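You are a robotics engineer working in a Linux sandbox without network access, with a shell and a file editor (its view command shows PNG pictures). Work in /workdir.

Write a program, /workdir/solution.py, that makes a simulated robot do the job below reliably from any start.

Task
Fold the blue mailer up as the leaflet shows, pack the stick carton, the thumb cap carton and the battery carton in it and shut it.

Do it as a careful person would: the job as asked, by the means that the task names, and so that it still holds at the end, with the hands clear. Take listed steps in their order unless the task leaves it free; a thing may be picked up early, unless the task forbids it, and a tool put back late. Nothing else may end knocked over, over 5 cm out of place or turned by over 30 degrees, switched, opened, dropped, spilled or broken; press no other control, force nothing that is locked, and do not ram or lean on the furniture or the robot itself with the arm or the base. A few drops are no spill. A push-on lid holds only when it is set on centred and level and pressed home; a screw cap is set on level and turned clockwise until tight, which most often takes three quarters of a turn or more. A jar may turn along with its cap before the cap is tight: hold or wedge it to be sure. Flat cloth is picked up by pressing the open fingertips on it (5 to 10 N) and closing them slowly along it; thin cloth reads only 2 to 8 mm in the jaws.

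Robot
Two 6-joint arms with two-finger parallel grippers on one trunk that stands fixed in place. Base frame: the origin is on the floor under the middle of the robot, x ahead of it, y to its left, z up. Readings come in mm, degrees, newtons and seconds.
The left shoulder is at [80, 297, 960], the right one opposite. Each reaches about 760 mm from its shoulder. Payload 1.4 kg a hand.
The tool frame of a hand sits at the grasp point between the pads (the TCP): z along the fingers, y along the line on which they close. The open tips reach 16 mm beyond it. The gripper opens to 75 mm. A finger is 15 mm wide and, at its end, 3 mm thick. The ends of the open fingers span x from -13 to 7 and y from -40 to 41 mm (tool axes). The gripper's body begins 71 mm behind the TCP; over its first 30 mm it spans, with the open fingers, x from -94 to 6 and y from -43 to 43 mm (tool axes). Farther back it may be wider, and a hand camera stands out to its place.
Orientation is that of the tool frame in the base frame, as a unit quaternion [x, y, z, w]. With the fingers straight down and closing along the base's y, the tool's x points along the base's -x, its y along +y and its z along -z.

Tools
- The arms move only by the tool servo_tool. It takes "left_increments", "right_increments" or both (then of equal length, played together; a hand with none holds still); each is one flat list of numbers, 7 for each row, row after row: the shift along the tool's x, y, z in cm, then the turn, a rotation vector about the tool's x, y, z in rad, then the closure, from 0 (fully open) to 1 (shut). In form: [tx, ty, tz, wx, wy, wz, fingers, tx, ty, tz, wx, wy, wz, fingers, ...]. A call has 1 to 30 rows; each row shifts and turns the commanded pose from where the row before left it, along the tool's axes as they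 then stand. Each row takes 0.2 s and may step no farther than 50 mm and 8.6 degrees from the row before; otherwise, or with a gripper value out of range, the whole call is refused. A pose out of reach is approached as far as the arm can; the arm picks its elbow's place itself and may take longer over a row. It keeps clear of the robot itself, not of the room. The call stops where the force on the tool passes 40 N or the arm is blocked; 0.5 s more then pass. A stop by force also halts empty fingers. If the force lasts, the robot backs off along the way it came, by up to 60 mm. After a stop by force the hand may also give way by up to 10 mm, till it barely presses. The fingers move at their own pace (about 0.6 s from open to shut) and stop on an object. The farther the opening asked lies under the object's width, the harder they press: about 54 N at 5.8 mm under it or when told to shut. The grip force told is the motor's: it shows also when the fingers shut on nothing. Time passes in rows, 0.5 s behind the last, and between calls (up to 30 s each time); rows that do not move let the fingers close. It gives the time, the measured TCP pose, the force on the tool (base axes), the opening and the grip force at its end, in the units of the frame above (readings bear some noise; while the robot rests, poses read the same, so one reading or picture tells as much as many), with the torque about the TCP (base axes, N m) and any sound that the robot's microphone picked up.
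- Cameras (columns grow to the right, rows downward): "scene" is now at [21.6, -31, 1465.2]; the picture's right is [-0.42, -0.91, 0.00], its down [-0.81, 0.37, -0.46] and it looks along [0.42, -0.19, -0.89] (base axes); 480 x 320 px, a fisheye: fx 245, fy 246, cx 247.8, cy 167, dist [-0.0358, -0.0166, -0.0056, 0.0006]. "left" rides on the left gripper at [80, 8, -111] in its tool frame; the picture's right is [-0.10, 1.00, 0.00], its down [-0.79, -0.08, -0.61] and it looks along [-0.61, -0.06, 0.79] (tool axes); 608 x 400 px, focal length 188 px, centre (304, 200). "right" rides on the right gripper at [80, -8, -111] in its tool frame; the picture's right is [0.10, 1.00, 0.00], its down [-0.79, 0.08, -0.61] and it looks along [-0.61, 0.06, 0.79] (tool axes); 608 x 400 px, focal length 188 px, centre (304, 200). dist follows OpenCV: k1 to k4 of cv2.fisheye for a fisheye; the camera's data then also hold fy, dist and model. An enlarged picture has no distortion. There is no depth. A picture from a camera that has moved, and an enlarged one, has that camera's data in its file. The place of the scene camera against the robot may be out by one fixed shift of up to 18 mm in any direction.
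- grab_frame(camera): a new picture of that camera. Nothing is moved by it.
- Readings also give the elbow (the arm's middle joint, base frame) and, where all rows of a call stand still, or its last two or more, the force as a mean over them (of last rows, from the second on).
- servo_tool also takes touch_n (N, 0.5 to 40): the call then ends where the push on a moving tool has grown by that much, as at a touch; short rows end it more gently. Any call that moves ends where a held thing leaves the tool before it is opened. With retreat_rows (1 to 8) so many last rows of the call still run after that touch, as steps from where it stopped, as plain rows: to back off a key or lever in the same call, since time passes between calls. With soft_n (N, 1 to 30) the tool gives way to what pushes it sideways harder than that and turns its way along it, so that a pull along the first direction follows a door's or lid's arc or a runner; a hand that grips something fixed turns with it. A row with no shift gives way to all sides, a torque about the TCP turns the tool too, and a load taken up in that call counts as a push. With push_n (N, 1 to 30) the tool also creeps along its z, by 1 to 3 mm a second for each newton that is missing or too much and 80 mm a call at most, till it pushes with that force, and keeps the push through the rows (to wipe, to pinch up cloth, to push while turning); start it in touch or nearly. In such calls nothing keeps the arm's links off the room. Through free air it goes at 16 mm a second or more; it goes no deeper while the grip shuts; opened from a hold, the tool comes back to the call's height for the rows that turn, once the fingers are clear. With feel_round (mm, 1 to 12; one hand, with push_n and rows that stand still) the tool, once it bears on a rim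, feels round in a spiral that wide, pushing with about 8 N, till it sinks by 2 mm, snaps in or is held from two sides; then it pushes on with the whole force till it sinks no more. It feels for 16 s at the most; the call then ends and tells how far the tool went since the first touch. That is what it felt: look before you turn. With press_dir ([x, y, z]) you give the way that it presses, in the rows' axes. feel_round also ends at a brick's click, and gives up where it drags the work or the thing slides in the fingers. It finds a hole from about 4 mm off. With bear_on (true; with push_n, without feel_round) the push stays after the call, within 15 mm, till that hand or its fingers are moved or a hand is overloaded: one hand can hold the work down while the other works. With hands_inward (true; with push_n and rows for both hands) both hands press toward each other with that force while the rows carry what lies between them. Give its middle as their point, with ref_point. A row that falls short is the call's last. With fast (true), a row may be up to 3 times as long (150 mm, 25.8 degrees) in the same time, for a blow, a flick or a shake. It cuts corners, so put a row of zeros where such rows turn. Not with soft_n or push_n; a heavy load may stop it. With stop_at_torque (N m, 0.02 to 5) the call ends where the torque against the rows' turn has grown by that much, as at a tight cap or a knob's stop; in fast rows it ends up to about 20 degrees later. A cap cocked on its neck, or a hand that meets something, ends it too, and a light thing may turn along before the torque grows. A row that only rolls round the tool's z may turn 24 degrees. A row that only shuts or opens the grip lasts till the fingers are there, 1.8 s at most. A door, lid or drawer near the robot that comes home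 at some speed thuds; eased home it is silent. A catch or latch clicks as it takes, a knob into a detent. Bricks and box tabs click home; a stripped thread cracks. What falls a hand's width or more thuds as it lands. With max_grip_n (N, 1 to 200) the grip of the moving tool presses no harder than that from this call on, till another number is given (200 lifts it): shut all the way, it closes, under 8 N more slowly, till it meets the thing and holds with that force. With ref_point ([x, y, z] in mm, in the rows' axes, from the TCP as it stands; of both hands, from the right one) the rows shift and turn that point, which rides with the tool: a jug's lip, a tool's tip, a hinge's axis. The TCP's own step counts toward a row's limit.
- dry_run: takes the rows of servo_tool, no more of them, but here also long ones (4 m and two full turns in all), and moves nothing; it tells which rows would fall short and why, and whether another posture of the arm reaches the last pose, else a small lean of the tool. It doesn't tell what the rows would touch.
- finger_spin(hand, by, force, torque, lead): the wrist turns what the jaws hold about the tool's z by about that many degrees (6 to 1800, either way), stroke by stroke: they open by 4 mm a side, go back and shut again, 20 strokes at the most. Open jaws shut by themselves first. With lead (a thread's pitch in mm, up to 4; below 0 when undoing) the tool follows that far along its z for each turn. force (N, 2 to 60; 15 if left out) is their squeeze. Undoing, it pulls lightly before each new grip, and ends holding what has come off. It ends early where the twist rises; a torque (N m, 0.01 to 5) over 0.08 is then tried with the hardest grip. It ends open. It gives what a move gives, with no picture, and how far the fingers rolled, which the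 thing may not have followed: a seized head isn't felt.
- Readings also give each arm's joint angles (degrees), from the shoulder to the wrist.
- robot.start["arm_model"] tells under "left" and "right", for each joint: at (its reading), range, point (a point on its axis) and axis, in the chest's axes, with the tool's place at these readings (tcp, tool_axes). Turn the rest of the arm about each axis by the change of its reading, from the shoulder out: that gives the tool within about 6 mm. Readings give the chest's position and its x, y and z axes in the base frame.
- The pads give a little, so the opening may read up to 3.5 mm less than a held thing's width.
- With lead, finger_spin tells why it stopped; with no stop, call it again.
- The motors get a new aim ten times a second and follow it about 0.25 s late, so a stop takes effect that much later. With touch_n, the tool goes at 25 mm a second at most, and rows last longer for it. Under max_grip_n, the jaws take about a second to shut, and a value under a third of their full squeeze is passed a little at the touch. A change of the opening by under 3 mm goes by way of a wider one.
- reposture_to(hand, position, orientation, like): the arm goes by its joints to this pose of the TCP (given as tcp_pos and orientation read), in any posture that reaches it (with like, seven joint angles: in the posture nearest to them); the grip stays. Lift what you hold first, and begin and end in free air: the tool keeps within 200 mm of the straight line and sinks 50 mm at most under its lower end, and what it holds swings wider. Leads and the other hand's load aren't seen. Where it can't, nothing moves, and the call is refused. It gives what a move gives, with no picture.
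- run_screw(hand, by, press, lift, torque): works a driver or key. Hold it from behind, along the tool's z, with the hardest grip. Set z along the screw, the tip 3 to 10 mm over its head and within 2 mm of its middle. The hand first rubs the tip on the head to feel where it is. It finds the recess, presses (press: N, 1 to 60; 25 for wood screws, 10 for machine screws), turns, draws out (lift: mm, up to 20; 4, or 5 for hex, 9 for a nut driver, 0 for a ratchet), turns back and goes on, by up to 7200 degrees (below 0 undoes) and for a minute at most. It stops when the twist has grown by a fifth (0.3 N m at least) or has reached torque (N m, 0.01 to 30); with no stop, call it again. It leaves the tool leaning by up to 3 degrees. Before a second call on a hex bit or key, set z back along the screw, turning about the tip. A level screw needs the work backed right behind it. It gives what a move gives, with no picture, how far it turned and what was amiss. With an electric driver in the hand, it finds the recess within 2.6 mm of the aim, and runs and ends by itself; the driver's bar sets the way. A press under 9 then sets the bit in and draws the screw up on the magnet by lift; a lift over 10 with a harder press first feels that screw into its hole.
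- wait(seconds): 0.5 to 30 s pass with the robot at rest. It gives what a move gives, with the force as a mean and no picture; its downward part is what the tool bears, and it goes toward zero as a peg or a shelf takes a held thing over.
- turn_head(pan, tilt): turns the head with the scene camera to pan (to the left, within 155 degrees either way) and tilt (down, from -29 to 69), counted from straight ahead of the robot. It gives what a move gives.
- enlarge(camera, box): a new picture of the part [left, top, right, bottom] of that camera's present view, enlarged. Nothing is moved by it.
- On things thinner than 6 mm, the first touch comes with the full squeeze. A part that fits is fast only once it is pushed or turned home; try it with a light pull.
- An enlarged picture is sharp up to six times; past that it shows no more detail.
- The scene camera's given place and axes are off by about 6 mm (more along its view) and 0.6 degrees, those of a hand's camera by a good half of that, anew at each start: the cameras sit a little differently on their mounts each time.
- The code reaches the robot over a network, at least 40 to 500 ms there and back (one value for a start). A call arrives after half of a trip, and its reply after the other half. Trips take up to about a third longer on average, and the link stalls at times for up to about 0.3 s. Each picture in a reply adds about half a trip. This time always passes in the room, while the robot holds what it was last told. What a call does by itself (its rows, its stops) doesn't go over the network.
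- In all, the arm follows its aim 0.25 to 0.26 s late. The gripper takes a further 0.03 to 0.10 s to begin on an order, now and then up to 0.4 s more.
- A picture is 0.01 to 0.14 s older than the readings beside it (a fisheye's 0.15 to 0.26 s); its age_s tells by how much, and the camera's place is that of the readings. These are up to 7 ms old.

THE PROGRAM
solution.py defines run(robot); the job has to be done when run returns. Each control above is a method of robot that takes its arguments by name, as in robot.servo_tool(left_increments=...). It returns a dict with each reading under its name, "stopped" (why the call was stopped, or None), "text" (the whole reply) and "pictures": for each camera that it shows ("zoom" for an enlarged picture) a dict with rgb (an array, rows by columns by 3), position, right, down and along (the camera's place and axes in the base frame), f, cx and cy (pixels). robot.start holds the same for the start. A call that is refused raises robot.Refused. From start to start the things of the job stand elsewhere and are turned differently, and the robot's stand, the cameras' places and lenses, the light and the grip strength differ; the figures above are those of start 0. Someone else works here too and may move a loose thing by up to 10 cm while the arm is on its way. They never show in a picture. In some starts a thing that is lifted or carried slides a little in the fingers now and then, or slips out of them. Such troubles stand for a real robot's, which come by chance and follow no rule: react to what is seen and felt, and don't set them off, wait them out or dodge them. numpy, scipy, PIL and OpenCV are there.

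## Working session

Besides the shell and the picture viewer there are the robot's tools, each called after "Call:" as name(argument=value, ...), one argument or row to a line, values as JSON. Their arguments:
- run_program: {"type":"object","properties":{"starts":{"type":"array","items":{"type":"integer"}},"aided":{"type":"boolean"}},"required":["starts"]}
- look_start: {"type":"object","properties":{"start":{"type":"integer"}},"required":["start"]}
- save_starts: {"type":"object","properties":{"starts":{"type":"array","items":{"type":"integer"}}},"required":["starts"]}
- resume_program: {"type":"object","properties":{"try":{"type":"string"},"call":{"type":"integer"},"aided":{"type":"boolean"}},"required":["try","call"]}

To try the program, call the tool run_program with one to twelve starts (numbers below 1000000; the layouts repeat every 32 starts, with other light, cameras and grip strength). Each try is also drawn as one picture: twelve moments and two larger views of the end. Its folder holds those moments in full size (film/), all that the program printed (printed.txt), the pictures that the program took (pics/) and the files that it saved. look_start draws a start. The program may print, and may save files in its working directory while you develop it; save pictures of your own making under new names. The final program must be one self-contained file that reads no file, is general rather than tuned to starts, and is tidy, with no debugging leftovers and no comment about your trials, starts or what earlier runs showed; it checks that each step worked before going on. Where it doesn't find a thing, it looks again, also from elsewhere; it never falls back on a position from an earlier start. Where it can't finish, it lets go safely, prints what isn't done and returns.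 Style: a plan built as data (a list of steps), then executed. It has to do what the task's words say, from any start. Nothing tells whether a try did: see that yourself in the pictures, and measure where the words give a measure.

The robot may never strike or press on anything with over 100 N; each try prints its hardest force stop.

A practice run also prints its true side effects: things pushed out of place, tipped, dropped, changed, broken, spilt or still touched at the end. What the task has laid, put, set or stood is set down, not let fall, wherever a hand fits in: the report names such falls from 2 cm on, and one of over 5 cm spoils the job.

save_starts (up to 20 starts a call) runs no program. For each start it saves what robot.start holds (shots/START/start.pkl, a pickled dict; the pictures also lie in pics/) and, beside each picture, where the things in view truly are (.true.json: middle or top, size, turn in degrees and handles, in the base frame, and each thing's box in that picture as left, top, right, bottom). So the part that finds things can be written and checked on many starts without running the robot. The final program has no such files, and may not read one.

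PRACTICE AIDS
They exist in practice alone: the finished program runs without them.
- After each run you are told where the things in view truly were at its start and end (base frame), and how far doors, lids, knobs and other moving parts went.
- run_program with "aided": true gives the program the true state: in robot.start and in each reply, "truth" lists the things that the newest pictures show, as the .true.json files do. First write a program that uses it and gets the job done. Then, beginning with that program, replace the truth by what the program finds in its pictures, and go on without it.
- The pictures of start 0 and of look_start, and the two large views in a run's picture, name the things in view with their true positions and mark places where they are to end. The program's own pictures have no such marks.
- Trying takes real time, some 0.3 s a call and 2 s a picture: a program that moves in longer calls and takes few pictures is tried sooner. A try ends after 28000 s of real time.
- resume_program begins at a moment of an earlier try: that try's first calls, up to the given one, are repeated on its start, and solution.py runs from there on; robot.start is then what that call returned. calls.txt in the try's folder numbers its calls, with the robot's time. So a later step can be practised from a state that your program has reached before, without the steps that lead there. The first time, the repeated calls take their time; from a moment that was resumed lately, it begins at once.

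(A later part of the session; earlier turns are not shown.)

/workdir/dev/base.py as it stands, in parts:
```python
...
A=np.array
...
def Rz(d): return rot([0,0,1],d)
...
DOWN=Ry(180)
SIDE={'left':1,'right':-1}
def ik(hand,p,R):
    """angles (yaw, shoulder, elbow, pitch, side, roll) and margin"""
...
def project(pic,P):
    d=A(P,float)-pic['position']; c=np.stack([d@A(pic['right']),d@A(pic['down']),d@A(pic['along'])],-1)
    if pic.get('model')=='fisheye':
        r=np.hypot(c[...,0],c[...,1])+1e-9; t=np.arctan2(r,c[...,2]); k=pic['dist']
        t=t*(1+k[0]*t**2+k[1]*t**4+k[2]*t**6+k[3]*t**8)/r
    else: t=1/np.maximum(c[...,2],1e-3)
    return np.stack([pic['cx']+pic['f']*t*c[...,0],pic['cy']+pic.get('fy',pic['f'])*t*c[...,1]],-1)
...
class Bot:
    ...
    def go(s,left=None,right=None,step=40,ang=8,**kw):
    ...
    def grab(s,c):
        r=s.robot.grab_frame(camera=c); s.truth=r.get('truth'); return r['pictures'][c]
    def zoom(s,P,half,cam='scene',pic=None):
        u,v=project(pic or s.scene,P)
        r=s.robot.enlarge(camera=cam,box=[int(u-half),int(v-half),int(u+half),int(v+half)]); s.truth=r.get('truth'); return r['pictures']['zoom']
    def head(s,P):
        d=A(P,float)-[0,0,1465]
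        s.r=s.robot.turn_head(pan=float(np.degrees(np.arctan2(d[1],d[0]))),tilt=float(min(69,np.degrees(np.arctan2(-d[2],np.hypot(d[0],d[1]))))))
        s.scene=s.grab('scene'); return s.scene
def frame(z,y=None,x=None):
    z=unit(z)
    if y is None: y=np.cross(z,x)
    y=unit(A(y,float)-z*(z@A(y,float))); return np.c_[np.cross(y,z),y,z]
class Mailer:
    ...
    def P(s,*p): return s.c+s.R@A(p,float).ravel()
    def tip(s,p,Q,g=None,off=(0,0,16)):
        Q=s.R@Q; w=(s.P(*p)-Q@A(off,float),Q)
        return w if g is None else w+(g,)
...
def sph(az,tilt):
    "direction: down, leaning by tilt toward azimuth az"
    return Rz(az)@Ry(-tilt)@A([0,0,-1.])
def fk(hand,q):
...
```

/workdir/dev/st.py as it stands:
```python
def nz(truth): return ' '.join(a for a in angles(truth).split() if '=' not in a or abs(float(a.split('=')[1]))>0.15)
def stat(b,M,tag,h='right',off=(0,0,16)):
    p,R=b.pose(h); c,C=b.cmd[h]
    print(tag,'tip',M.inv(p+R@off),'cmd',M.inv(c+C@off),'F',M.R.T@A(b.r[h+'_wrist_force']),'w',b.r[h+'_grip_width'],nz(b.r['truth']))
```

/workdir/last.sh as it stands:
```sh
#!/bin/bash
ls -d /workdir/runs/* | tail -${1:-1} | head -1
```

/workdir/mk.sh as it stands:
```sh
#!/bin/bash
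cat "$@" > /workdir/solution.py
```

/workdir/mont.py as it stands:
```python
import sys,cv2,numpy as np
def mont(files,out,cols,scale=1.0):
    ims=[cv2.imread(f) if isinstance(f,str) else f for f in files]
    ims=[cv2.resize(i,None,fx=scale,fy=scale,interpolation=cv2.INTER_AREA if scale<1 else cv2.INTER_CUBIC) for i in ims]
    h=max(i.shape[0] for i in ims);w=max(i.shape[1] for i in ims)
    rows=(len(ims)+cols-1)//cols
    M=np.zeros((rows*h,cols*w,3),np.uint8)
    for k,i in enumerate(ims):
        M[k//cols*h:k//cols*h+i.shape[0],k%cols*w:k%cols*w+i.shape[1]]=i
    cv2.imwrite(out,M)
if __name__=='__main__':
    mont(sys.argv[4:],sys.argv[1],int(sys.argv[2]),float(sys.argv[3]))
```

Call:
run_program(
  starts=[11],
  aided=true,
)

```text
start 11: the program ran to its end; ended at 18 s after 20 calls; force stops 0; side effects: spares box is still touched; picture: runs/010_start11/film.png
truly, at the start (base frame, mm): blue mailer middle [407.0, 59.0, 741.0], turned -83.0 degrees; stick carton middle [381.0, -243.0, 748.0], turned 163.0 degrees; blue mailer inside top [411.0, 59.0, 743.0], turned -83.0 degrees; thumb cap carton middle [583.0, -174.0, 748.0], turned 2.0 degrees; battery carton middle [354.0, -139.0, 748.0], turned -106.0 degrees; blue mailer front wall middle [321.0, 48.0, 741.0], turned to 0.0 degrees (shut 90.0, open 0.0); blue mailer right front ear middle [336.0, -59.0, 741.0], turned to -0.0 degrees (shut 90.0, open 0.0); blue mailer left front ear middle [308.0, 155.0, 741.0], turned to -0.0 degrees (shut 90.0, open 0.0); blue mailer right inner wall middle [432.0, -140.0, 741.0], turned to -0.0 degrees (shut 90.0, open 0.0); blue mailer right wall top middle [428.0, -103.0, 741.0], turned to -0.0 degrees (shut 90.0, open 0.0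); blue mailer right outer wall middle [423.0, -64.0, 741.0], turned to -0.0 degrees (shut 90.0, open 0.0); blue mailer left outer wall middle [391.0, 182.0, 741.0], turned to -0.0 degrees (shut 90.0, open 0.0); blue mailer left wall top middle [386.0, 220.0, 741.0], turned to -0.0 degrees (shut 90.0, open 0.0); blue mailer back wall middle [493.0, 70.0, 741.0], turned to -0.0 degrees (shut 90.0, open 0.0); blue mailer right back ear middle [505.0, -37.0, 741.0], turned to 0.0 degrees (shut 90.0, open 0.0); blue mailer left inner wall middle [381.0, 258.0, 741.0], turned to -0.0 degrees (shut 90.0, open 0.0)
truly, at the end (base frame, mm): blue mailer middle [407.0, 59.0, 741.0], turned -83.0 degrees; stick carton middle [381.0, -243.0, 748.0], turned 163.0 degrees; blue mailer inside top [411.0, 59.0, 743.0], turned -83.0 degrees; thumb cap carton middle [583.0, -174.0, 748.0], turned 2.0 degrees; battery carton middle [354.0, -139.0, 748.0], turned -106.0 degrees; blue mailer left outer wall middle [391.0, 182.0, 742.0], turned to 0.1 degrees (shut 90.0, open 0.0); blue mailer right inner wall middle [433.0, -141.0, 742.0], turned to 0.6 degrees (shut 90.0, open 0.0); blue mailer right wall top middle [428.0, -103.0, 742.0], turned to 0.4 degrees (shut 90.0, open 0.0); blue mailer left wall top middle [386.0, 220.0, 742.0], turned to -0.0 degrees (shut 90.0, open 0.0); blue mailer left back ear middle [478.0, 176.0, 742.0], turned to 0.0 degrees (shut 90.0, open 0.0); blue mailer left front ear middle [309.0, 155.0, 742.0], turned to 0.0 degrees (shut 90.0, open 0.0); blue mailer right outer wall middle [423.0, -64.0, 741.0], turned to -0.0 degrees (shut 90.0, open 0.0); blue mailer back wall middle [494.0, 70.0, 741.0], turned to 0.0 degrees (shut 90.0, open 0.0);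 blue mailer left inner wall middle [382.0, 258.0, 742.0], turned to -0.0 degrees (shut 90.0, open 0.0); blue mailer front wall middle [321.0, 48.0, 742.0], turned to 0.0 degrees (shut 90.0, open 0.0); blue mailer right back ear middle [506.0, -37.0, 742.0], turned to -0.0 degrees (shut 90.0, open 0.0)
truly, parts that move: blue mailer front wall turns from 90 (shut) to 0 (open) degrees: 0 at the start, 0 to 0 on the way, 0 at the end; blue mailer right front ear turns from 90 (shut) to 0 (open) degrees: -0 at the start, -0 to -0 on the way, -0 at the end; blue mailer left front ear turns from 90 (shut) to 0 (open) degrees: -0 at the start, -0 to -0 on the way, 0 at the end; blue mailer right inner wall turns from 90 (shut) to 0 (open) degrees: -0 at the start, -0 to 4 on the way, 0.6 at the end; blue mailer right wall top turns from 90 (shut) to 0 (open) degrees: -0 at the start, -0 to 4.3 on the way, 0.4 at the end; blue mailer right outer wall turns from 90 (shut) to 0 (open) degrees: -0 at the start, -0 to 5 on the way, -0 at the end; blue mailer left outer wall turns from 90 (shut) to 0 (open) degrees: -0 at the start, -0 to 0.1 on the way, 0.1 at the end; blue mailer left wall top turns from 90 (shut) to 0 (open) degrees: -0 at the start, -0 to -0 on the way, -0 at the end
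hold tip [-71.7   5.   -0.1] cmd [-78.  -0. -35.] F [-5.2 -2.9 17.5] w 0.0 M[407.0, 59.0, 741.0] -83.0 t0
in tip [225.4  24.4  -0.7] cmd [200.  25.  -6.] F [ 6.1 -4.3  0.7] w 74.9 M[407.0, 59.0, 741.0] -83.0 t0
up tip [225.6  24.6   0.2] cmd [200.  25.  -2.] F [ 5.2 -2.8  0.2] w 74.9 M[407.0, 59.0, 741.0] -83.0 t0 ROW=0.2
up tip [225.6  24.3   1.6] cmd [200.  25.   2.] F [ 4.3 -2.   0.4] w 74.9 M[407.0, 59.0, 741.0] -83.0 t0 ROW=0.7
up tip [225.4  24.7   3.1] cmd [200.  25.   6.] F [ 5.8 -2.4 -0.2] w 74.9 M[407.0, 59.0, 741.0] -83.0 t0 ROW=1.2
up tip [225.5  24.5   4.2] cmd [200.  25.  10.] F [ 5.7  0.  -1.3] w 74.9 M[407.0, 59.0, 741.0] -83.0 t0 ROW=1.5
up tip [226.   24.3   4.8] cmd [200.  25.  14.] F [ 4.   0.2 -0.6] w 74.9 M[407.0, 59.0, 741.0] -83.0 t0 ROW=1.6
up tip [225.9  24.4   7.6] cmd [200.  25.  18.] F [ 4.8  0.  -0.8] w 74.9 M[407.0, 59.0, 741.0] -83.0 t0 RIW=0.5 ROW=2.0 RWT=0.8
up tip [225.8  24.2  11.4] cmd [200.  25.  22.] F [ 4.4 -0.1 -1.6] w 74.9 M[407.0, 59.0, 741.0] -83.0 t0 RIW=1.4 ROW=2.5 RWT=1.6
up tip [225.1  24.4  16.9] cmd [200.  25.  26.] F [ 4.3  0.8 -0.5] w 74.9 M[407.0, 59.0, 741.0] -83.0 t0 RIW=2.8 ROW=3.4 RWT=3.0
up tip [224.7  24.1  19.4] cmd [200.  25.  30.] F [ 3.7  0.9 -1.9] w 74.9 M[407.0, 59.0, 741.0] -83.0 t0 RIW=3.4 ROW=3.8 RWT=3.7
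up tip [224.2  24.4  23.7] cmd [200.  25.  34.] F [ 3.9  0.4 -1.1] w 74.9 M[407.0, 59.0, 741.0] -83.0 t0 RIW=4.0 ROW=5.0 RWT=4.3
   back tip [255.5  22.4  17.7] cmd [255.  25.  24.] F [-0.6  3.7  0. ] w 74.9 M[407.0, 59.0, 741.0] -83.0 t0 RIW=0.6 RWT=0.4
```

```bash
cd /workdir; python3 mont.py m.png 4 0.9 $(./last.sh)/pics/*zoom*.png
```

```text
(no output)
```

View /workdir/m.png

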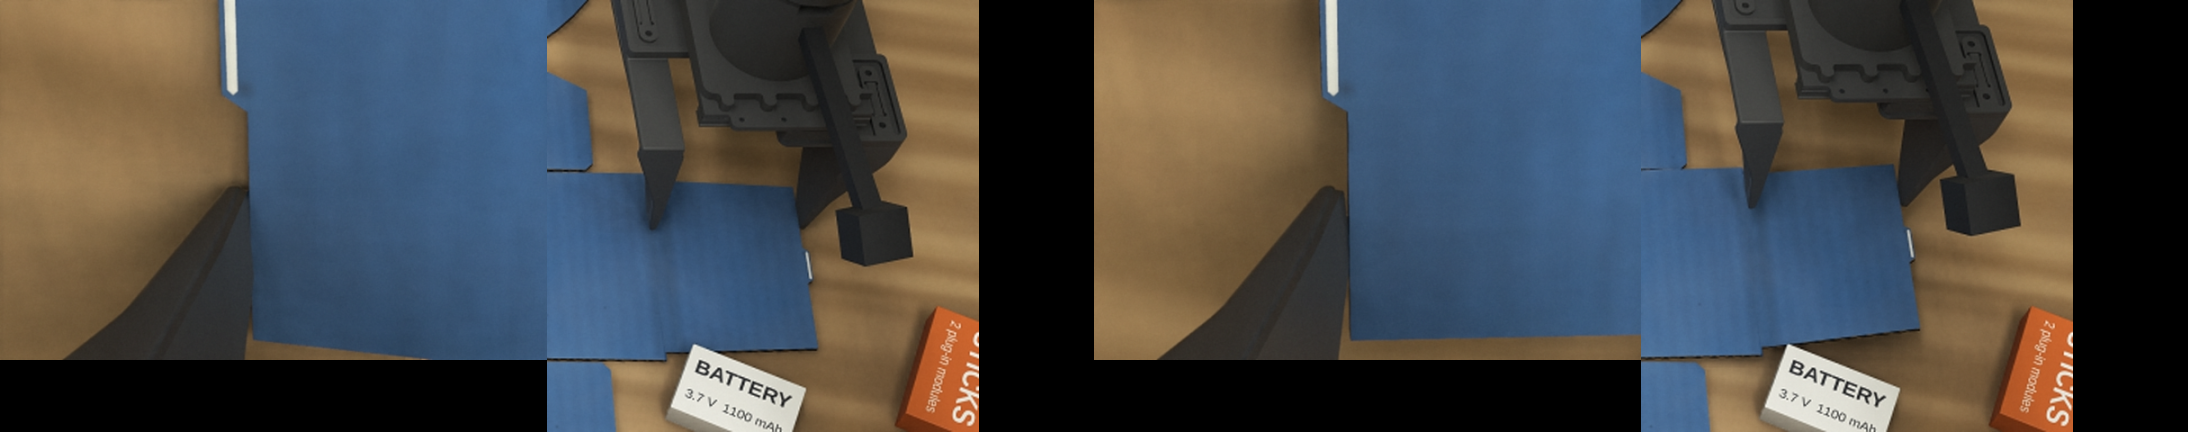

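```bash
cd /workdir; cat > dev/e5.py <<'E'
def run(robot):
    b=Bot(robot); M=Mailer(robot.start['truth'])
    def st(tag): print(tag,nz(b.r['truth']))
    b.head(M.P(0,0,0))
    QL=frame(sph(0,20),x=[0,-1,0])
    b.go(left=[M.tip((-75,0,60),QL,1),M.tip((-75,0,20),QL,1),M.tip((-75,0,0),QL,1),M.tip((-78,0,-35),QL,1)])
    def T(x,z,t=10):
        Q=frame(sph(180,t),x=[0,-1,0]); off=(0,-np.sign(Q[2,1])*37.5,16)
        return M.tip((x,y,z),Q,g,off)
    for y,h,L,r in ((80,85,47,36),(25,88,147,55)):
        e=h+L; g=0
        b.go(right=[T(e+15,90),T(e+15,20),T(e+15,-6),T(e+15,-6),T(e+5,-6),T(e-5,-6),T(e-15,-6),T(e-25,-6),T(e-35,-6)]); st('in')
        b.go(right=[T(e-35,z) for z in range(0,36,5)]); st('up')
        b.go(right=[T(e-25,30,20),T(e-25,25,30),T(e-30,25,40)]); st('up')
        if L>100:
            b.go(right=[T(e-40,25,40),T(e-60,25,40)]); st('under')
        def arc(a):
            Q=frame(sph(180,40),x=[0,-1,0]); off=(0,-np.sign(Q[2,1])*37.5*(1-g),16)
            return M.tip((h+r*np.cos(np.radians(a))+2*np.sin(np.radians(a))-5,y,1.5+r*np.sin(np.radians(a))-2*np.cos(np.radians(a))),Q,g,off)
        for top in (60,90,120,150,175):
            if L>100 and top==175: break
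            b.go(right=[arc(a) for a in range(40,top+1,10)]+[arc(top)]*2); st(f'to {top}')
            if top==90: b.zoom(M.P(100,0,50),70)
            b.go(right=[arc(a) for a in range(top,10,-10)]); st('   back')
        b.r=robot.wait(seconds=5); st('   wait')
        b.r=robot.wait(seconds=30); st('   wait')
        b.go(right=[T(e+20,20,30),T(e+30,100,30)]); st('   away')
        b.zoom(M.P(60,0,50),70)
E
./mk.sh dev/base.py dev/st.py dev/e5.py
```

```text
(no output)
```

Call:
run_program(
  starts=[11],
  aided=true,
)

```text
start 11: the program ran to its end; ended at 143 s after 38 calls; force stops 0; side effects: spares box is still touched; picture: runs/011_start11/film.png
truly, at the start (base frame, mm): blue mailer middle [407.0, 59.0, 741.0], turned -83.0 degrees; stick carton middle [381.0, -243.0, 748.0], turned 163.0 degrees; blue mailer inside top [411.0, 59.0, 743.0], turned -83.0 degrees; thumb cap carton middle [583.0, -174.0, 748.0], turned 2.0 degrees; battery carton middle [354.0, -139.0, 748.0], turned -106.0 degrees; blue mailer front wall middle [321.0, 48.0, 741.0], turned to 0.0 degrees (shut 90.0, open 0.0); blue mailer right front ear middle [336.0, -59.0, 741.0], turned to -0.0 degrees (shut 90.0, open 0.0); blue mailer left front ear middle [308.0, 155.0, 741.0], turned to -0.0 degrees (shut 90.0, open 0.0); blue mailer right inner wall middle [432.0, -140.0, 741.0], turned to -0.0 degrees (shut 90.0, open 0.0); blue mailer right wall top middle [428.0, -103.0, 741.0], turned to -0.0 degrees (shut 90.0, open 0.0); blue mailer right outer wall middle [423.0, -64.0, 741.0], turned to -0.0 degrees (shut 90.0, open 0.0); blue mailer left outer wall middle [391.0, 182.0, 741.0], turned to -0.0 degrees (shut 90.0, open 0.0); blue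 mailer left wall top middle [386.0, 220.0, 741.0], turned to -0.0 degrees (shut 90.0, open 0.0); blue mailer back wall middle [493.0, 70.0, 741.0], turned to -0.0 degrees (shut 90.0, open 0.0); blue mailer right back ear middle [505.0, -37.0, 741.0], turned to 0.0 degrees (shut 90.0, open 0.0); blue mailer left inner wall middle [381.0, 258.0, 741.0], turned to -0.0 degrees (shut 90.0, open 0.0)
truly, at the end (base frame, mm): blue mailer middle [409.0, 55.0, 741.0], turned -83.0 degrees; stick carton middle [381.0, -243.0, 748.0], turned 163.0 degrees; blue mailer inside top [413.0, 55.0, 743.0], turned -83.0 degrees; thumb cap carton middle [583.0, -174.0, 748.0], turned 2.0 degrees; battery carton middle [354.0, -139.0, 748.0], turned -106.0 degrees; blue mailer left outer wall middle [393.0, 178.0, 742.0], turned to 0.1 degrees (shut 90.0, open 0.0); blue mailer left wall top middle [388.0, 216.0, 742.0], turned to -0.0 degrees (shut 90.0, open 0.0); blue mailer left back ear middle [480.0, 172.0, 742.0], turned to 0.1 degrees (shut 90.0, open 0.0); blue mailer left front ear middle [310.0, 151.0, 742.0], turned to 0.0 degrees (shut 90.0, open 0.0); blue mailer back wall middle [495.0, 66.0, 741.0], turned to 0.0 degrees (shut 90.0, open 0.0); blue mailer left inner wall middle [383.0, 254.0, 742.0], turned to -0.0 degrees (shut 90.0, open 0.0); blue mailer front wall middle [323.0, 44.0, 742.0], turned to 0.0 degrees (shut 90.0, open 0.0); blue mailer left lid wing middle [566.0, 179.0, 741.0], turned to 0.0 degrees (shut 90.0, open 0.0); blue mailer lid middle [580.0, 77.0, 742.0], turned to -0.0 degrees (shut 90.0, open 0.0); blue mailer right outer wall middle [425.0, -68.0, 741.0], turned to -0.0 degrees (shut 90.0, open 0.0); blue mailer right back ear middle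 [507.0, -41.0, 742.0], turned to -0.0 degrees (shut 90.0, open 0.0)
truly, parts that move: blue mailer front wall turns from 90 (shut) to 0 (open) degrees: 0 at the start, 0 to 0 on the way, 0 at the end; blue mailer right front ear turns from 90 (shut) to 0 (open) degrees: -0 at the start, -0 to -0 on the way, -0 at the end; blue mailer left front ear turns from 90 (shut) to 0 (open) degrees: -0 at the start, -0 to -0 on the way, 0 at the end; blue mailer right inner wall turns from 90 (shut) to 0 (open) degrees: -0 at the start, -0 to -0 on the way, -0 at the end; blue mailer right wall top turns from 90 (shut) to 0 (open) degrees: -0 at the start, -0 to -0 on the way, -0 at the end; blue mailer right outer wall turns from 90 (shut) to 0 (open) degrees: -0 at the start, -0 to -0 on the way, -0 at the end; blue mailer left outer wall turns from 90 (shut) to 0 (open) degrees: -0 at the start, -0 to 0.1 on the way, 0.1 at the end; blue mailer left wall top turns from 90 (shut) to 0 (open) degrees: -0 at the start, -0 to -0 on the way, -0 at the end
in M[407.0, 59.0, 741.0] -83.0 t0
up M[407.0, 59.0, 741.0] -83.0 t0
up M[407.0, 59.0, 741.0] -83.0 t0
to 60 M[407.0, 59.0, 741.0] -83.0 t0
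   back M[407.0, 58.0, 741.0] -83.0 t0
to 90 M[407.0, 58.0, 741.0] -83.0 t0
   back M[407.0, 58.0, 741.0] -83.0 t0
to 120 M[407.0, 58.0, 741.0] -83.0 t0
   back M[407.0, 58.0, 741.0] -83.0 t0
to 150 M[407.0, 58.0, 741.0] -83.0 t0
   back M[407.0, 58.0, 741.0] -83.0 t0
to 175 M[407.0, 58.0, 741.0] -83.0 t0
   back M[407.0, 58.0, 741.0] -83.0 t0
   wait M[408.0, 57.0, 741.0] -83.0 t0
   wait M[408.0, 57.0, 741.0] -83.0 t0
   away M[408.0, 57.0, 741.0] -83.0 t0
in M[408.0, 56.0, 741.0] -83.0 t0
up M[408.0, 56.0, 741.0] -83.0 t0
up M[408.0, 56.0, 741.0] -83.0 t0
under M[408.0, 56.0, 741.0] -83.0 t0
to 60 M[408.0, 56.0, 741.0] -83.0 t0
   back M[408.0, 56.0, 741.0] -83.0 t0
to 90 M[408.0, 56.0, 741.0] -83.0 t0
   back M[408.0, 56.0, 741.0] -83.0 t0
to 120 M[408.0, 56.0, 741.0] -83.0 t0
   back M[408.0, 56.0, 741.0] -83.0 t0
to 150 M[408.0, 56.0, 741.0] -83.0 t0
   back M[408.0, 56.0, 741.0] -83.0 t0
   wait M[408.0, 56.0, 741.0] -83.0 t0
   wait M[409.0, 55.0, 741.0] -83.0 t0
   away M[409.0, 55.0, 741.0] -83.0 t0
```

```bash
cd /workdir; python3 mont.py m.png 4 0.9 $(./last.sh)/pics/*zoom*.png
```

```text
(no output)
```

View /workdir/m.png

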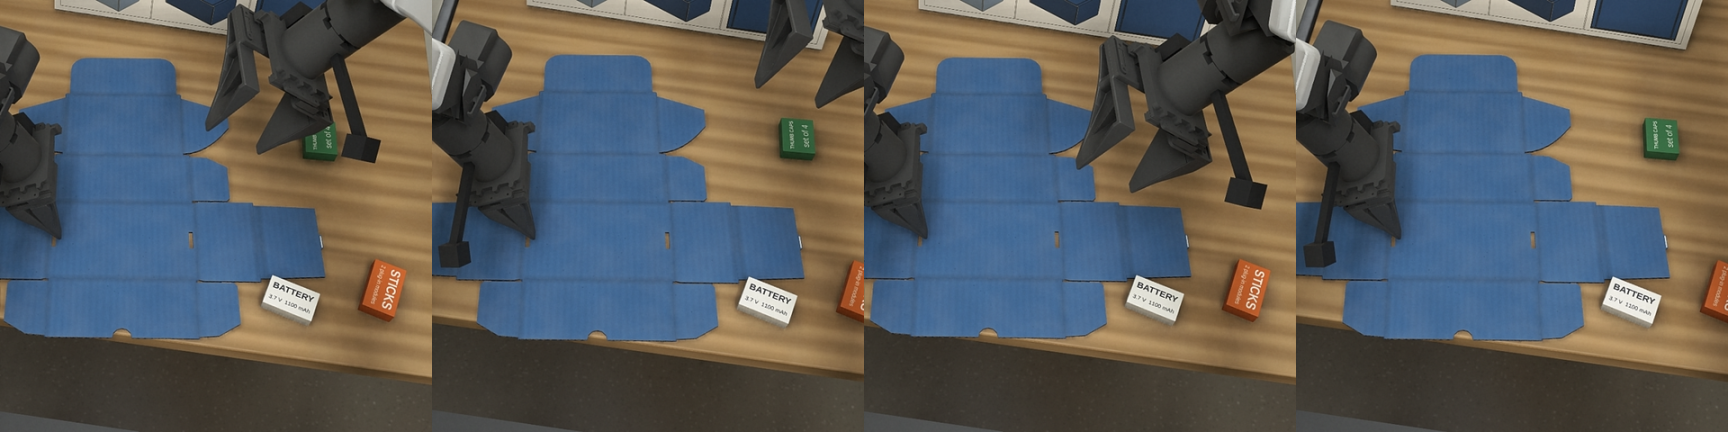

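```bash
cd /workdir
cat > dev/e6.py <<'E'
def run(robot):
    b=Bot(robot); M=Mailer(robot.start['truth']); log=[]
    rng=np.random.default_rng(1)
    b.go(left=[([280,470,980],DOWN,1)],right=[([300,-400,980],DOWN,1)])
    for h in SIDE:
        n=0
        while n<16:
            Q=frame(sph(rng.uniform(0,360),rng.uniform(0,45)),x=Rz(rng.uniform(0,360))@[1,0,0])
            w=M.tip((rng.uniform(-110,110),rng.uniform(-70,110),rng.uniform(45,110)),Q)
            q,m=ik(h,*w)
            if m<10: continue
            q0=ik(h,*b.cmd[h])[0]
            way=[fk(h,q0+(q-q0)*t)[:2] for t in np.linspace(0,1,12)[1:]]
            if min(p[2] for p,R in way)<790 or min((p+R@[90,0,-120])[2] for p,R in way)<790: continue
            b.go(**{h:way+[way[-1]]}); n+=1
            pic=b.grab(h)
            log.append(dict(h=h,cmd=b.cmd[h],q0=q0,r={k:v for k,v in b.r.items() if k.startswith(h)},pic=pic,M=(M.c,M.R)))
        b.go(**{h:[(b.cmd[h][0]+[0,0,60],b.cmd[h][1]),([290,450*SIDE[h],980],DOWN,1)]})
    pickle.dump(log,open('log.pkl','wb'))
E
./mk.sh dev/base.py dev/st.py dev/e6.py
cat > dev/vis0.py <<'E'
def half_outline():
    wing=[(76.7,124.5),(88,125.5),(100,130),(112,137.5),(125,149.5),(138.5,166),(138.5,192.5),(76.7,214)]
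    tuck=[(76.7,221.5),(72,221.9)]+[(50+22*np.cos(a),263.7+22*np.sin(a)) for a in np.radians([0,22.5,45,67.5,90])]
    ear=[(88,54.5),(128,54.5),(132,58),(132,104),(107,118.5),(85,120),(85,122.3)]
    side=[(159.5,-53),(159.8,-48.5),(235,-45.5),(235,45.5),(159.8,48.5),(159.5,53),(132,53)]
    return [[(0,-111.5),(7.4,-114.6),(10.5,-122.3)]+[(x,-y) for x,y in ear[::-1][:-1]],[(132,-53)]+side,ear[1:]+[(77,122.3)],wing+tuck+[(0,285.7)],[(84,-10.5),(79,-10.5),(79,10.5),(84,10.5),(84,-10.5)]]
def outline_samples(step=5):
    P=[];N=[]
    for line in half_outline():
        for a,b in zip(A(line[:-1],float),A(line[1:],float)):
            L=np.linalg.norm(b-a)
            if L<6: continue
            n=max(1,int(L/step)); t=(b-a)/L
            for s in (np.arange(n)+.5)/n:
                p=a+(b-a)*s
                if p[0]>234 and abs(p[1])<13: continue
                for m in (1,-1): P.append([m*p[0],p[1],3]);N.append([m*t[1],-t[0],0])
    return A(P),A(N)
def blueness(rgb):
    f=cv2.GaussianBlur(rgb.astype('f4'),(0,0),.7); return (f[...,2]-f[...,0])/(f[...,2]+f[...,0]+25)
def fit_flat(pic,c,R,ranges=(45,45,30,20,12,8,5,4,3,3)):
    """pose of blank (c,R) in the picture's frame"""
    P,N=outline_samples(); S=blueness(pic['rgb']); c=c.copy();R=R.copy(); H,W=S.shape
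    for rg in ranges:
        X=P@R.T+c; uv=project(pic,X); t=project(pic,X+np.cross([0,0,1],N)@R.T*.5)-uv
        n=np.c_[t[:,1],-t[:,0]]; n/=np.linalg.norm(n,axis=1)[:,None]+1e-9
        n*=np.sign(((project(pic,X+N@R.T*.5)-uv)*n).sum(1))[:,None]
        s=np.arange(-rg-3,rg+3.01,.5); G=(uv[:,None]+n[:,None]*s[None,:,None]-.5).astype('f4')
        V=cv2.remap(S,G[...,0],G[...,1],cv2.INTER_LINEAR,borderValue=0)
        inn,out=V[:,:-12],V[:,12:]; g=V[:,4:-8]-V[:,8:-4]
        g=np.where((inn>.15)&(out<-.05),g,0)*(1-.5*(s[6:-6]/rg)**2)
        k=np.clip(g.argmax(1),1,g.shape[1]-2); i=np.arange(len(k)); a,b,d=g[i,k-1],g[i,k],g[i,k+1]
        e=s[6:-6][k]+.25*(a-d)/np.minimum(a-2*b+d,-1e-6).clip(-9,-1e-3)*(a>0)*(d>0)
        ok=(b>.1)&((X-pic['position'])@pic['along']>20)&(np.abs(e)<rg+1)
        if ok.sum()<20: return c,R,0,99
        J=np.zeros((len(P),6))
        for j in range(3):
            ax=np.eye(3)[j]
            J[:,j]=((project(pic,X+ax*.1)-uv)*n).sum(1)*10
            J[:,3+j]=((project(pic,X+np.cross(ax,X-c)*.001)-uv)*n).sum(1)*10
        x=np.zeros(6)
        for it in range(6):
            r=e-J@x; w=ok/(1+(r/(max(.5,rg/6)))**2)
            x=np.linalg.solve((J.T*w)@J+np.eye(6)*.003*rg,(J.T*w)@e)
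        c=c+x[:3]; R=Ro.from_rotvec(x[3:]/100).as_matrix()@R
    r=(e-J@x)[ok]; pic['dbg']=(uv,ok,n,e)
    return c,R,int((abs(r)<1).sum()),np.median(abs(r))
E
```

```text
(no output)
```

Call:
run_program(
  starts=[11,29],
  aided=true,
)

```text
start 11: the program ran to its end; ended at 149 s after 69 calls; force stops 0; side effects: none; picture: runs/012_start11/film.png
truly, at the start (base frame, mm): blue mailer middle [407.0, 59.0, 741.0], turned -83.0 degrees; stick carton middle [381.0, -243.0, 748.0], turned 163.0 degrees; blue mailer inside top [411.0, 59.0, 743.0], turned -83.0 degrees; thumb cap carton middle [583.0, -174.0, 748.0], turned 2.0 degrees; battery carton middle [354.0, -139.0, 748.0], turned -106.0 degrees; blue mailer front wall middle [321.0, 48.0, 741.0], turned to 0.0 degrees (shut 90.0, open 0.0); blue mailer right front ear middle [336.0, -59.0, 741.0], turned to -0.0 degrees (shut 90.0, open 0.0); blue mailer left front ear middle [308.0, 155.0, 741.0], turned to -0.0 degrees (shut 90.0, open 0.0); blue mailer right inner wall middle [432.0, -140.0, 741.0], turned to -0.0 degrees (shut 90.0, open 0.0); blue mailer right wall top middle [428.0, -103.0, 741.0], turned to -0.0 degrees (shut 90.0, open 0.0); blue mailer right outer wall middle [423.0, -64.0, 741.0], turned to -0.0 degrees (shut 90.0, open 0.0); blue mailer left outer wall middle [391.0, 182.0, 741.0], turned to -0.0 degrees (shut 90.0, open 0.0); blue mailer left wall top middle [386.0, 220.0, 741.0], turned to -0.0 degrees (shut 90.0, open 0.0); blue mailer back wall middle [493.0, 70.0, 741.0], turned to -0.0 degrees (shut 90.0, open 0.0); blue mailer right back ear middle [505.0, -37.0, 741.0], turned to 0.0 degrees (shut 90.0, open 0.0); blue mailer left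 inner wall middle [381.0, 258.0, 741.0], turned to -0.0 degrees (shut 90.0, open 0.0)
truly, at the end (base frame, mm): blue mailer middle [407.0, 59.0, 741.0], turned -83.0 degrees; stick carton middle [381.0, -243.0, 748.0], turned 163.0 degrees; blue mailer inside top [411.0, 59.0, 743.0], turned -83.0 degrees; thumb cap carton middle [583.0, -174.0, 748.0], turned 2.0 degrees; battery carton middle [354.0, -139.0, 748.0], turned -106.0 degrees; black lead middle [401.0, 468.0, 743.0]; yellow lead middle [401.0, 374.0, 743.0]; black plug middle [470.0, 445.0, 746.0], turned -90.0 degrees; black plug middle [470.0, 491.0, 746.0], turned -90.0 degrees; yellow plug middle [473.0, 397.0, 746.0], turned -90.0 degrees; red plug middle [473.0, 539.0, 746.0], turned -90.0 degrees; yellow plug middle [473.0, 351.0, 746.0], turned -90.0 degrees; blue mailer left inner wall middle [381.0, 258.0, 741.0], turned to -0.0 degrees (shut 90.0, open 0.0); blue mailer left wall top middle [386.0, 220.0, 741.0], turned to -0.0 degrees (shut 90.0, open 0.0); blue mailer left outer wall middle [391.0, 182.0, 741.0], turned to -0.0 degrees (shut 90.0, open 0.0); blue mailer left front ear middle [308.0, 155.0, 741.0], turned to -0.0 degrees (shut 90.0, open 0.0)
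truly, parts that move: blue mailer front wall turns from 90 (shut) to 0 (open) degrees: 0 at the start, 0 to 0 on the way, 0 at the end; blue mailer right front ear turns from 90 (shut) to 0 (open) degrees: -0 at the start, -0 to -0 on the way, -0 at the end; blue mailer left front ear turns from 90 (shut) to 0 (open) degrees: -0 at the start, -0 to -0 on the way, -0 at the end; blue mailer right inner wall turns from 90 (shut) to 0 (open) degrees: -0 at the start, -0 to -0 on the way, -0 at the end; blue mailer right wall top turns from 90 (shut) to 0 (open) degrees: -0 at the start, -0 to -0 on the way, -0 at the end; blue mailer right outer wall turns from 90 (shut) to 0 (open) degrees: -0 at the start, -0 to -0 on the way, -0 at the end; blue mailer left outer wall turns from 90 (shut) to 0 (open) degrees: -0 at the start, -0 to -0 on the way, -0 at the end; blue mailer left wall top turns from 90 (shut) to 0 (open) degrees: -0 at the start, -0 to -0 on the way, -0 at the end

start 29: the program ran to its end; ended at 152 s after 68 calls; force stops 0; side effects: none; picture: runs/012_start29/film.png
truly, at the start (base frame, mm): blue mailer middle [348.0, 96.0, 741.0], turned -78.0 degrees; stick carton middle [420.0, -203.0, 748.0], turned -44.0 degrees; blue mailer inside top [352.0, 97.0, 743.0], turned -78.0 degrees; thumb cap carton middle [547.0, -184.0, 748.0], turned 98.0 degrees; battery carton middle [276.0, -207.0, 748.0], turned -92.0 degrees; blue mailer front wall middle [263.0, 78.0, 741.0], turned to 0.0 degrees (shut 90.0, open 0.0); blue mailer right front ear middle [287.0, -27.0, 741.0], turned to -0.0 degrees (shut 90.0, open 0.0); blue mailer right outer wall middle [374.0, -25.0, 741.0], turned to -0.0 degrees (shut 90.0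, open 0.0); blue mailer back wall middle [433.0, 114.0, 741.0], turned to -0.0 degrees (shut 90.0, open 0.0); blue mailer left front ear middle [242.0, 183.0, 741.0], turned to -0.0 degrees (shut 90.0, open 0.0); blue mailer right inner wall middle [390.0, -100.0, 741.0], turned to -0.0 degrees (shut 90.0, open 0.0); blue mailer left outer wall middle [322.0, 217.0, 741.0], turned to -0.0 degrees (shut 90.0, open 0.0); blue mailer right wall top middle [382.0, -63.0, 741.0], turned to -0.0 degrees (shut 90.0, open 0.0); blue mailer right back ear middle [454.0, 9.0, 741.0], turned to 0.0 degrees (shut 90.0, open 0.0); blue mailer left back ear middle [409.0, 219.0, 741.0], turned to 0.0 degrees (shut 90.0, open 0.0); blue mailer left wall top middle [314.0, 255.0, 741.0], turned to -0.0 degrees (shut 90.0, open 0.0)
truly, at the end (base frame, mm): blue mailer middle [348.0, 96.0, 741.0], turned -78.0 degrees; stick carton middle [420.0, -203.0, 748.0], turned -44.0 degrees; blue mailer inside top [352.0, 97.0, 743.0], turned -78.0 degrees; thumb cap carton middle [547.0, -184.0, 748.0], turned 98.0 degrees; battery carton middle [276.0, -207.0, 748.0], turned -92.0 degrees; yellow lead middle [301.0, 424.0, 743.0]; black lead middle [301.0, 518.0, 743.0]; yellow plug middle [373.0, 447.0, 746.0], turned -90.0 degrees; black plug middle [370.0, 495.0, 746.0], turned -90.0 degrees; yellow plug middle [373.0, 401.0, 746.0], turned -90.0 degrees; black plug middle [370.0, 541.0, 746.0], turned -90.0 degrees; red plug middle [373.0, 589.0, 746.0], turned -90.0 degrees; blue mailer left inner wall middle [306.0, 292.0, 741.0], turned to -0.0 degrees (shut 90.0, open 0.0); blue mailer left wall top middle [314.0, 255.0, 741.0], turned to -0.0 degrees (shut 90.0, open 0.0);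 blue mailer left outer wall middle [322.0, 217.0, 741.0], turned to -0.0 degrees (shut 90.0, open 0.0); blue mailer left back ear middle [409.0, 219.0, 741.0], turned to 0.0 degrees (shut 90.0, open 0.0)
truly, parts that move: blue mailer front wall turns from 90 (shut) to 0 (open) degrees: 0 at the start, 0 to 0 on the way, 0 at the end; blue mailer right front ear turns from 90 (shut) to 0 (open) degrees: -0 at the start, -0 to -0 on the way, -0 at the end; blue mailer right outer wall turns from 90 (shut) to 0 (open) degrees: -0 at the start, -0 to -0 on the way, -0 at the end; blue mailer back wall turns from 90 (shut) to 0 (open) degrees: -0 at the start, -0 to -0 on the way, -0 at the end; blue mailer left front ear turns from 90 (shut) to 0 (open) degrees: -0 at the start, -0 to -0 on the way, -0 at the end; blue mailer right inner wall turns from 90 (shut) to 0 (open) degrees: -0 at the start, -0 to -0 on the way, -0 at the end; blue mailer left outer wall turns from 90 (shut) to 0 (open) degrees: -0 at the start, -0 to -0 on the way, -0 at the end; blue mailer right wall top turns from 90 (shut) to 0 (open) degrees: -0 at the start, -0 to -0 on the way, -0 at the end
```

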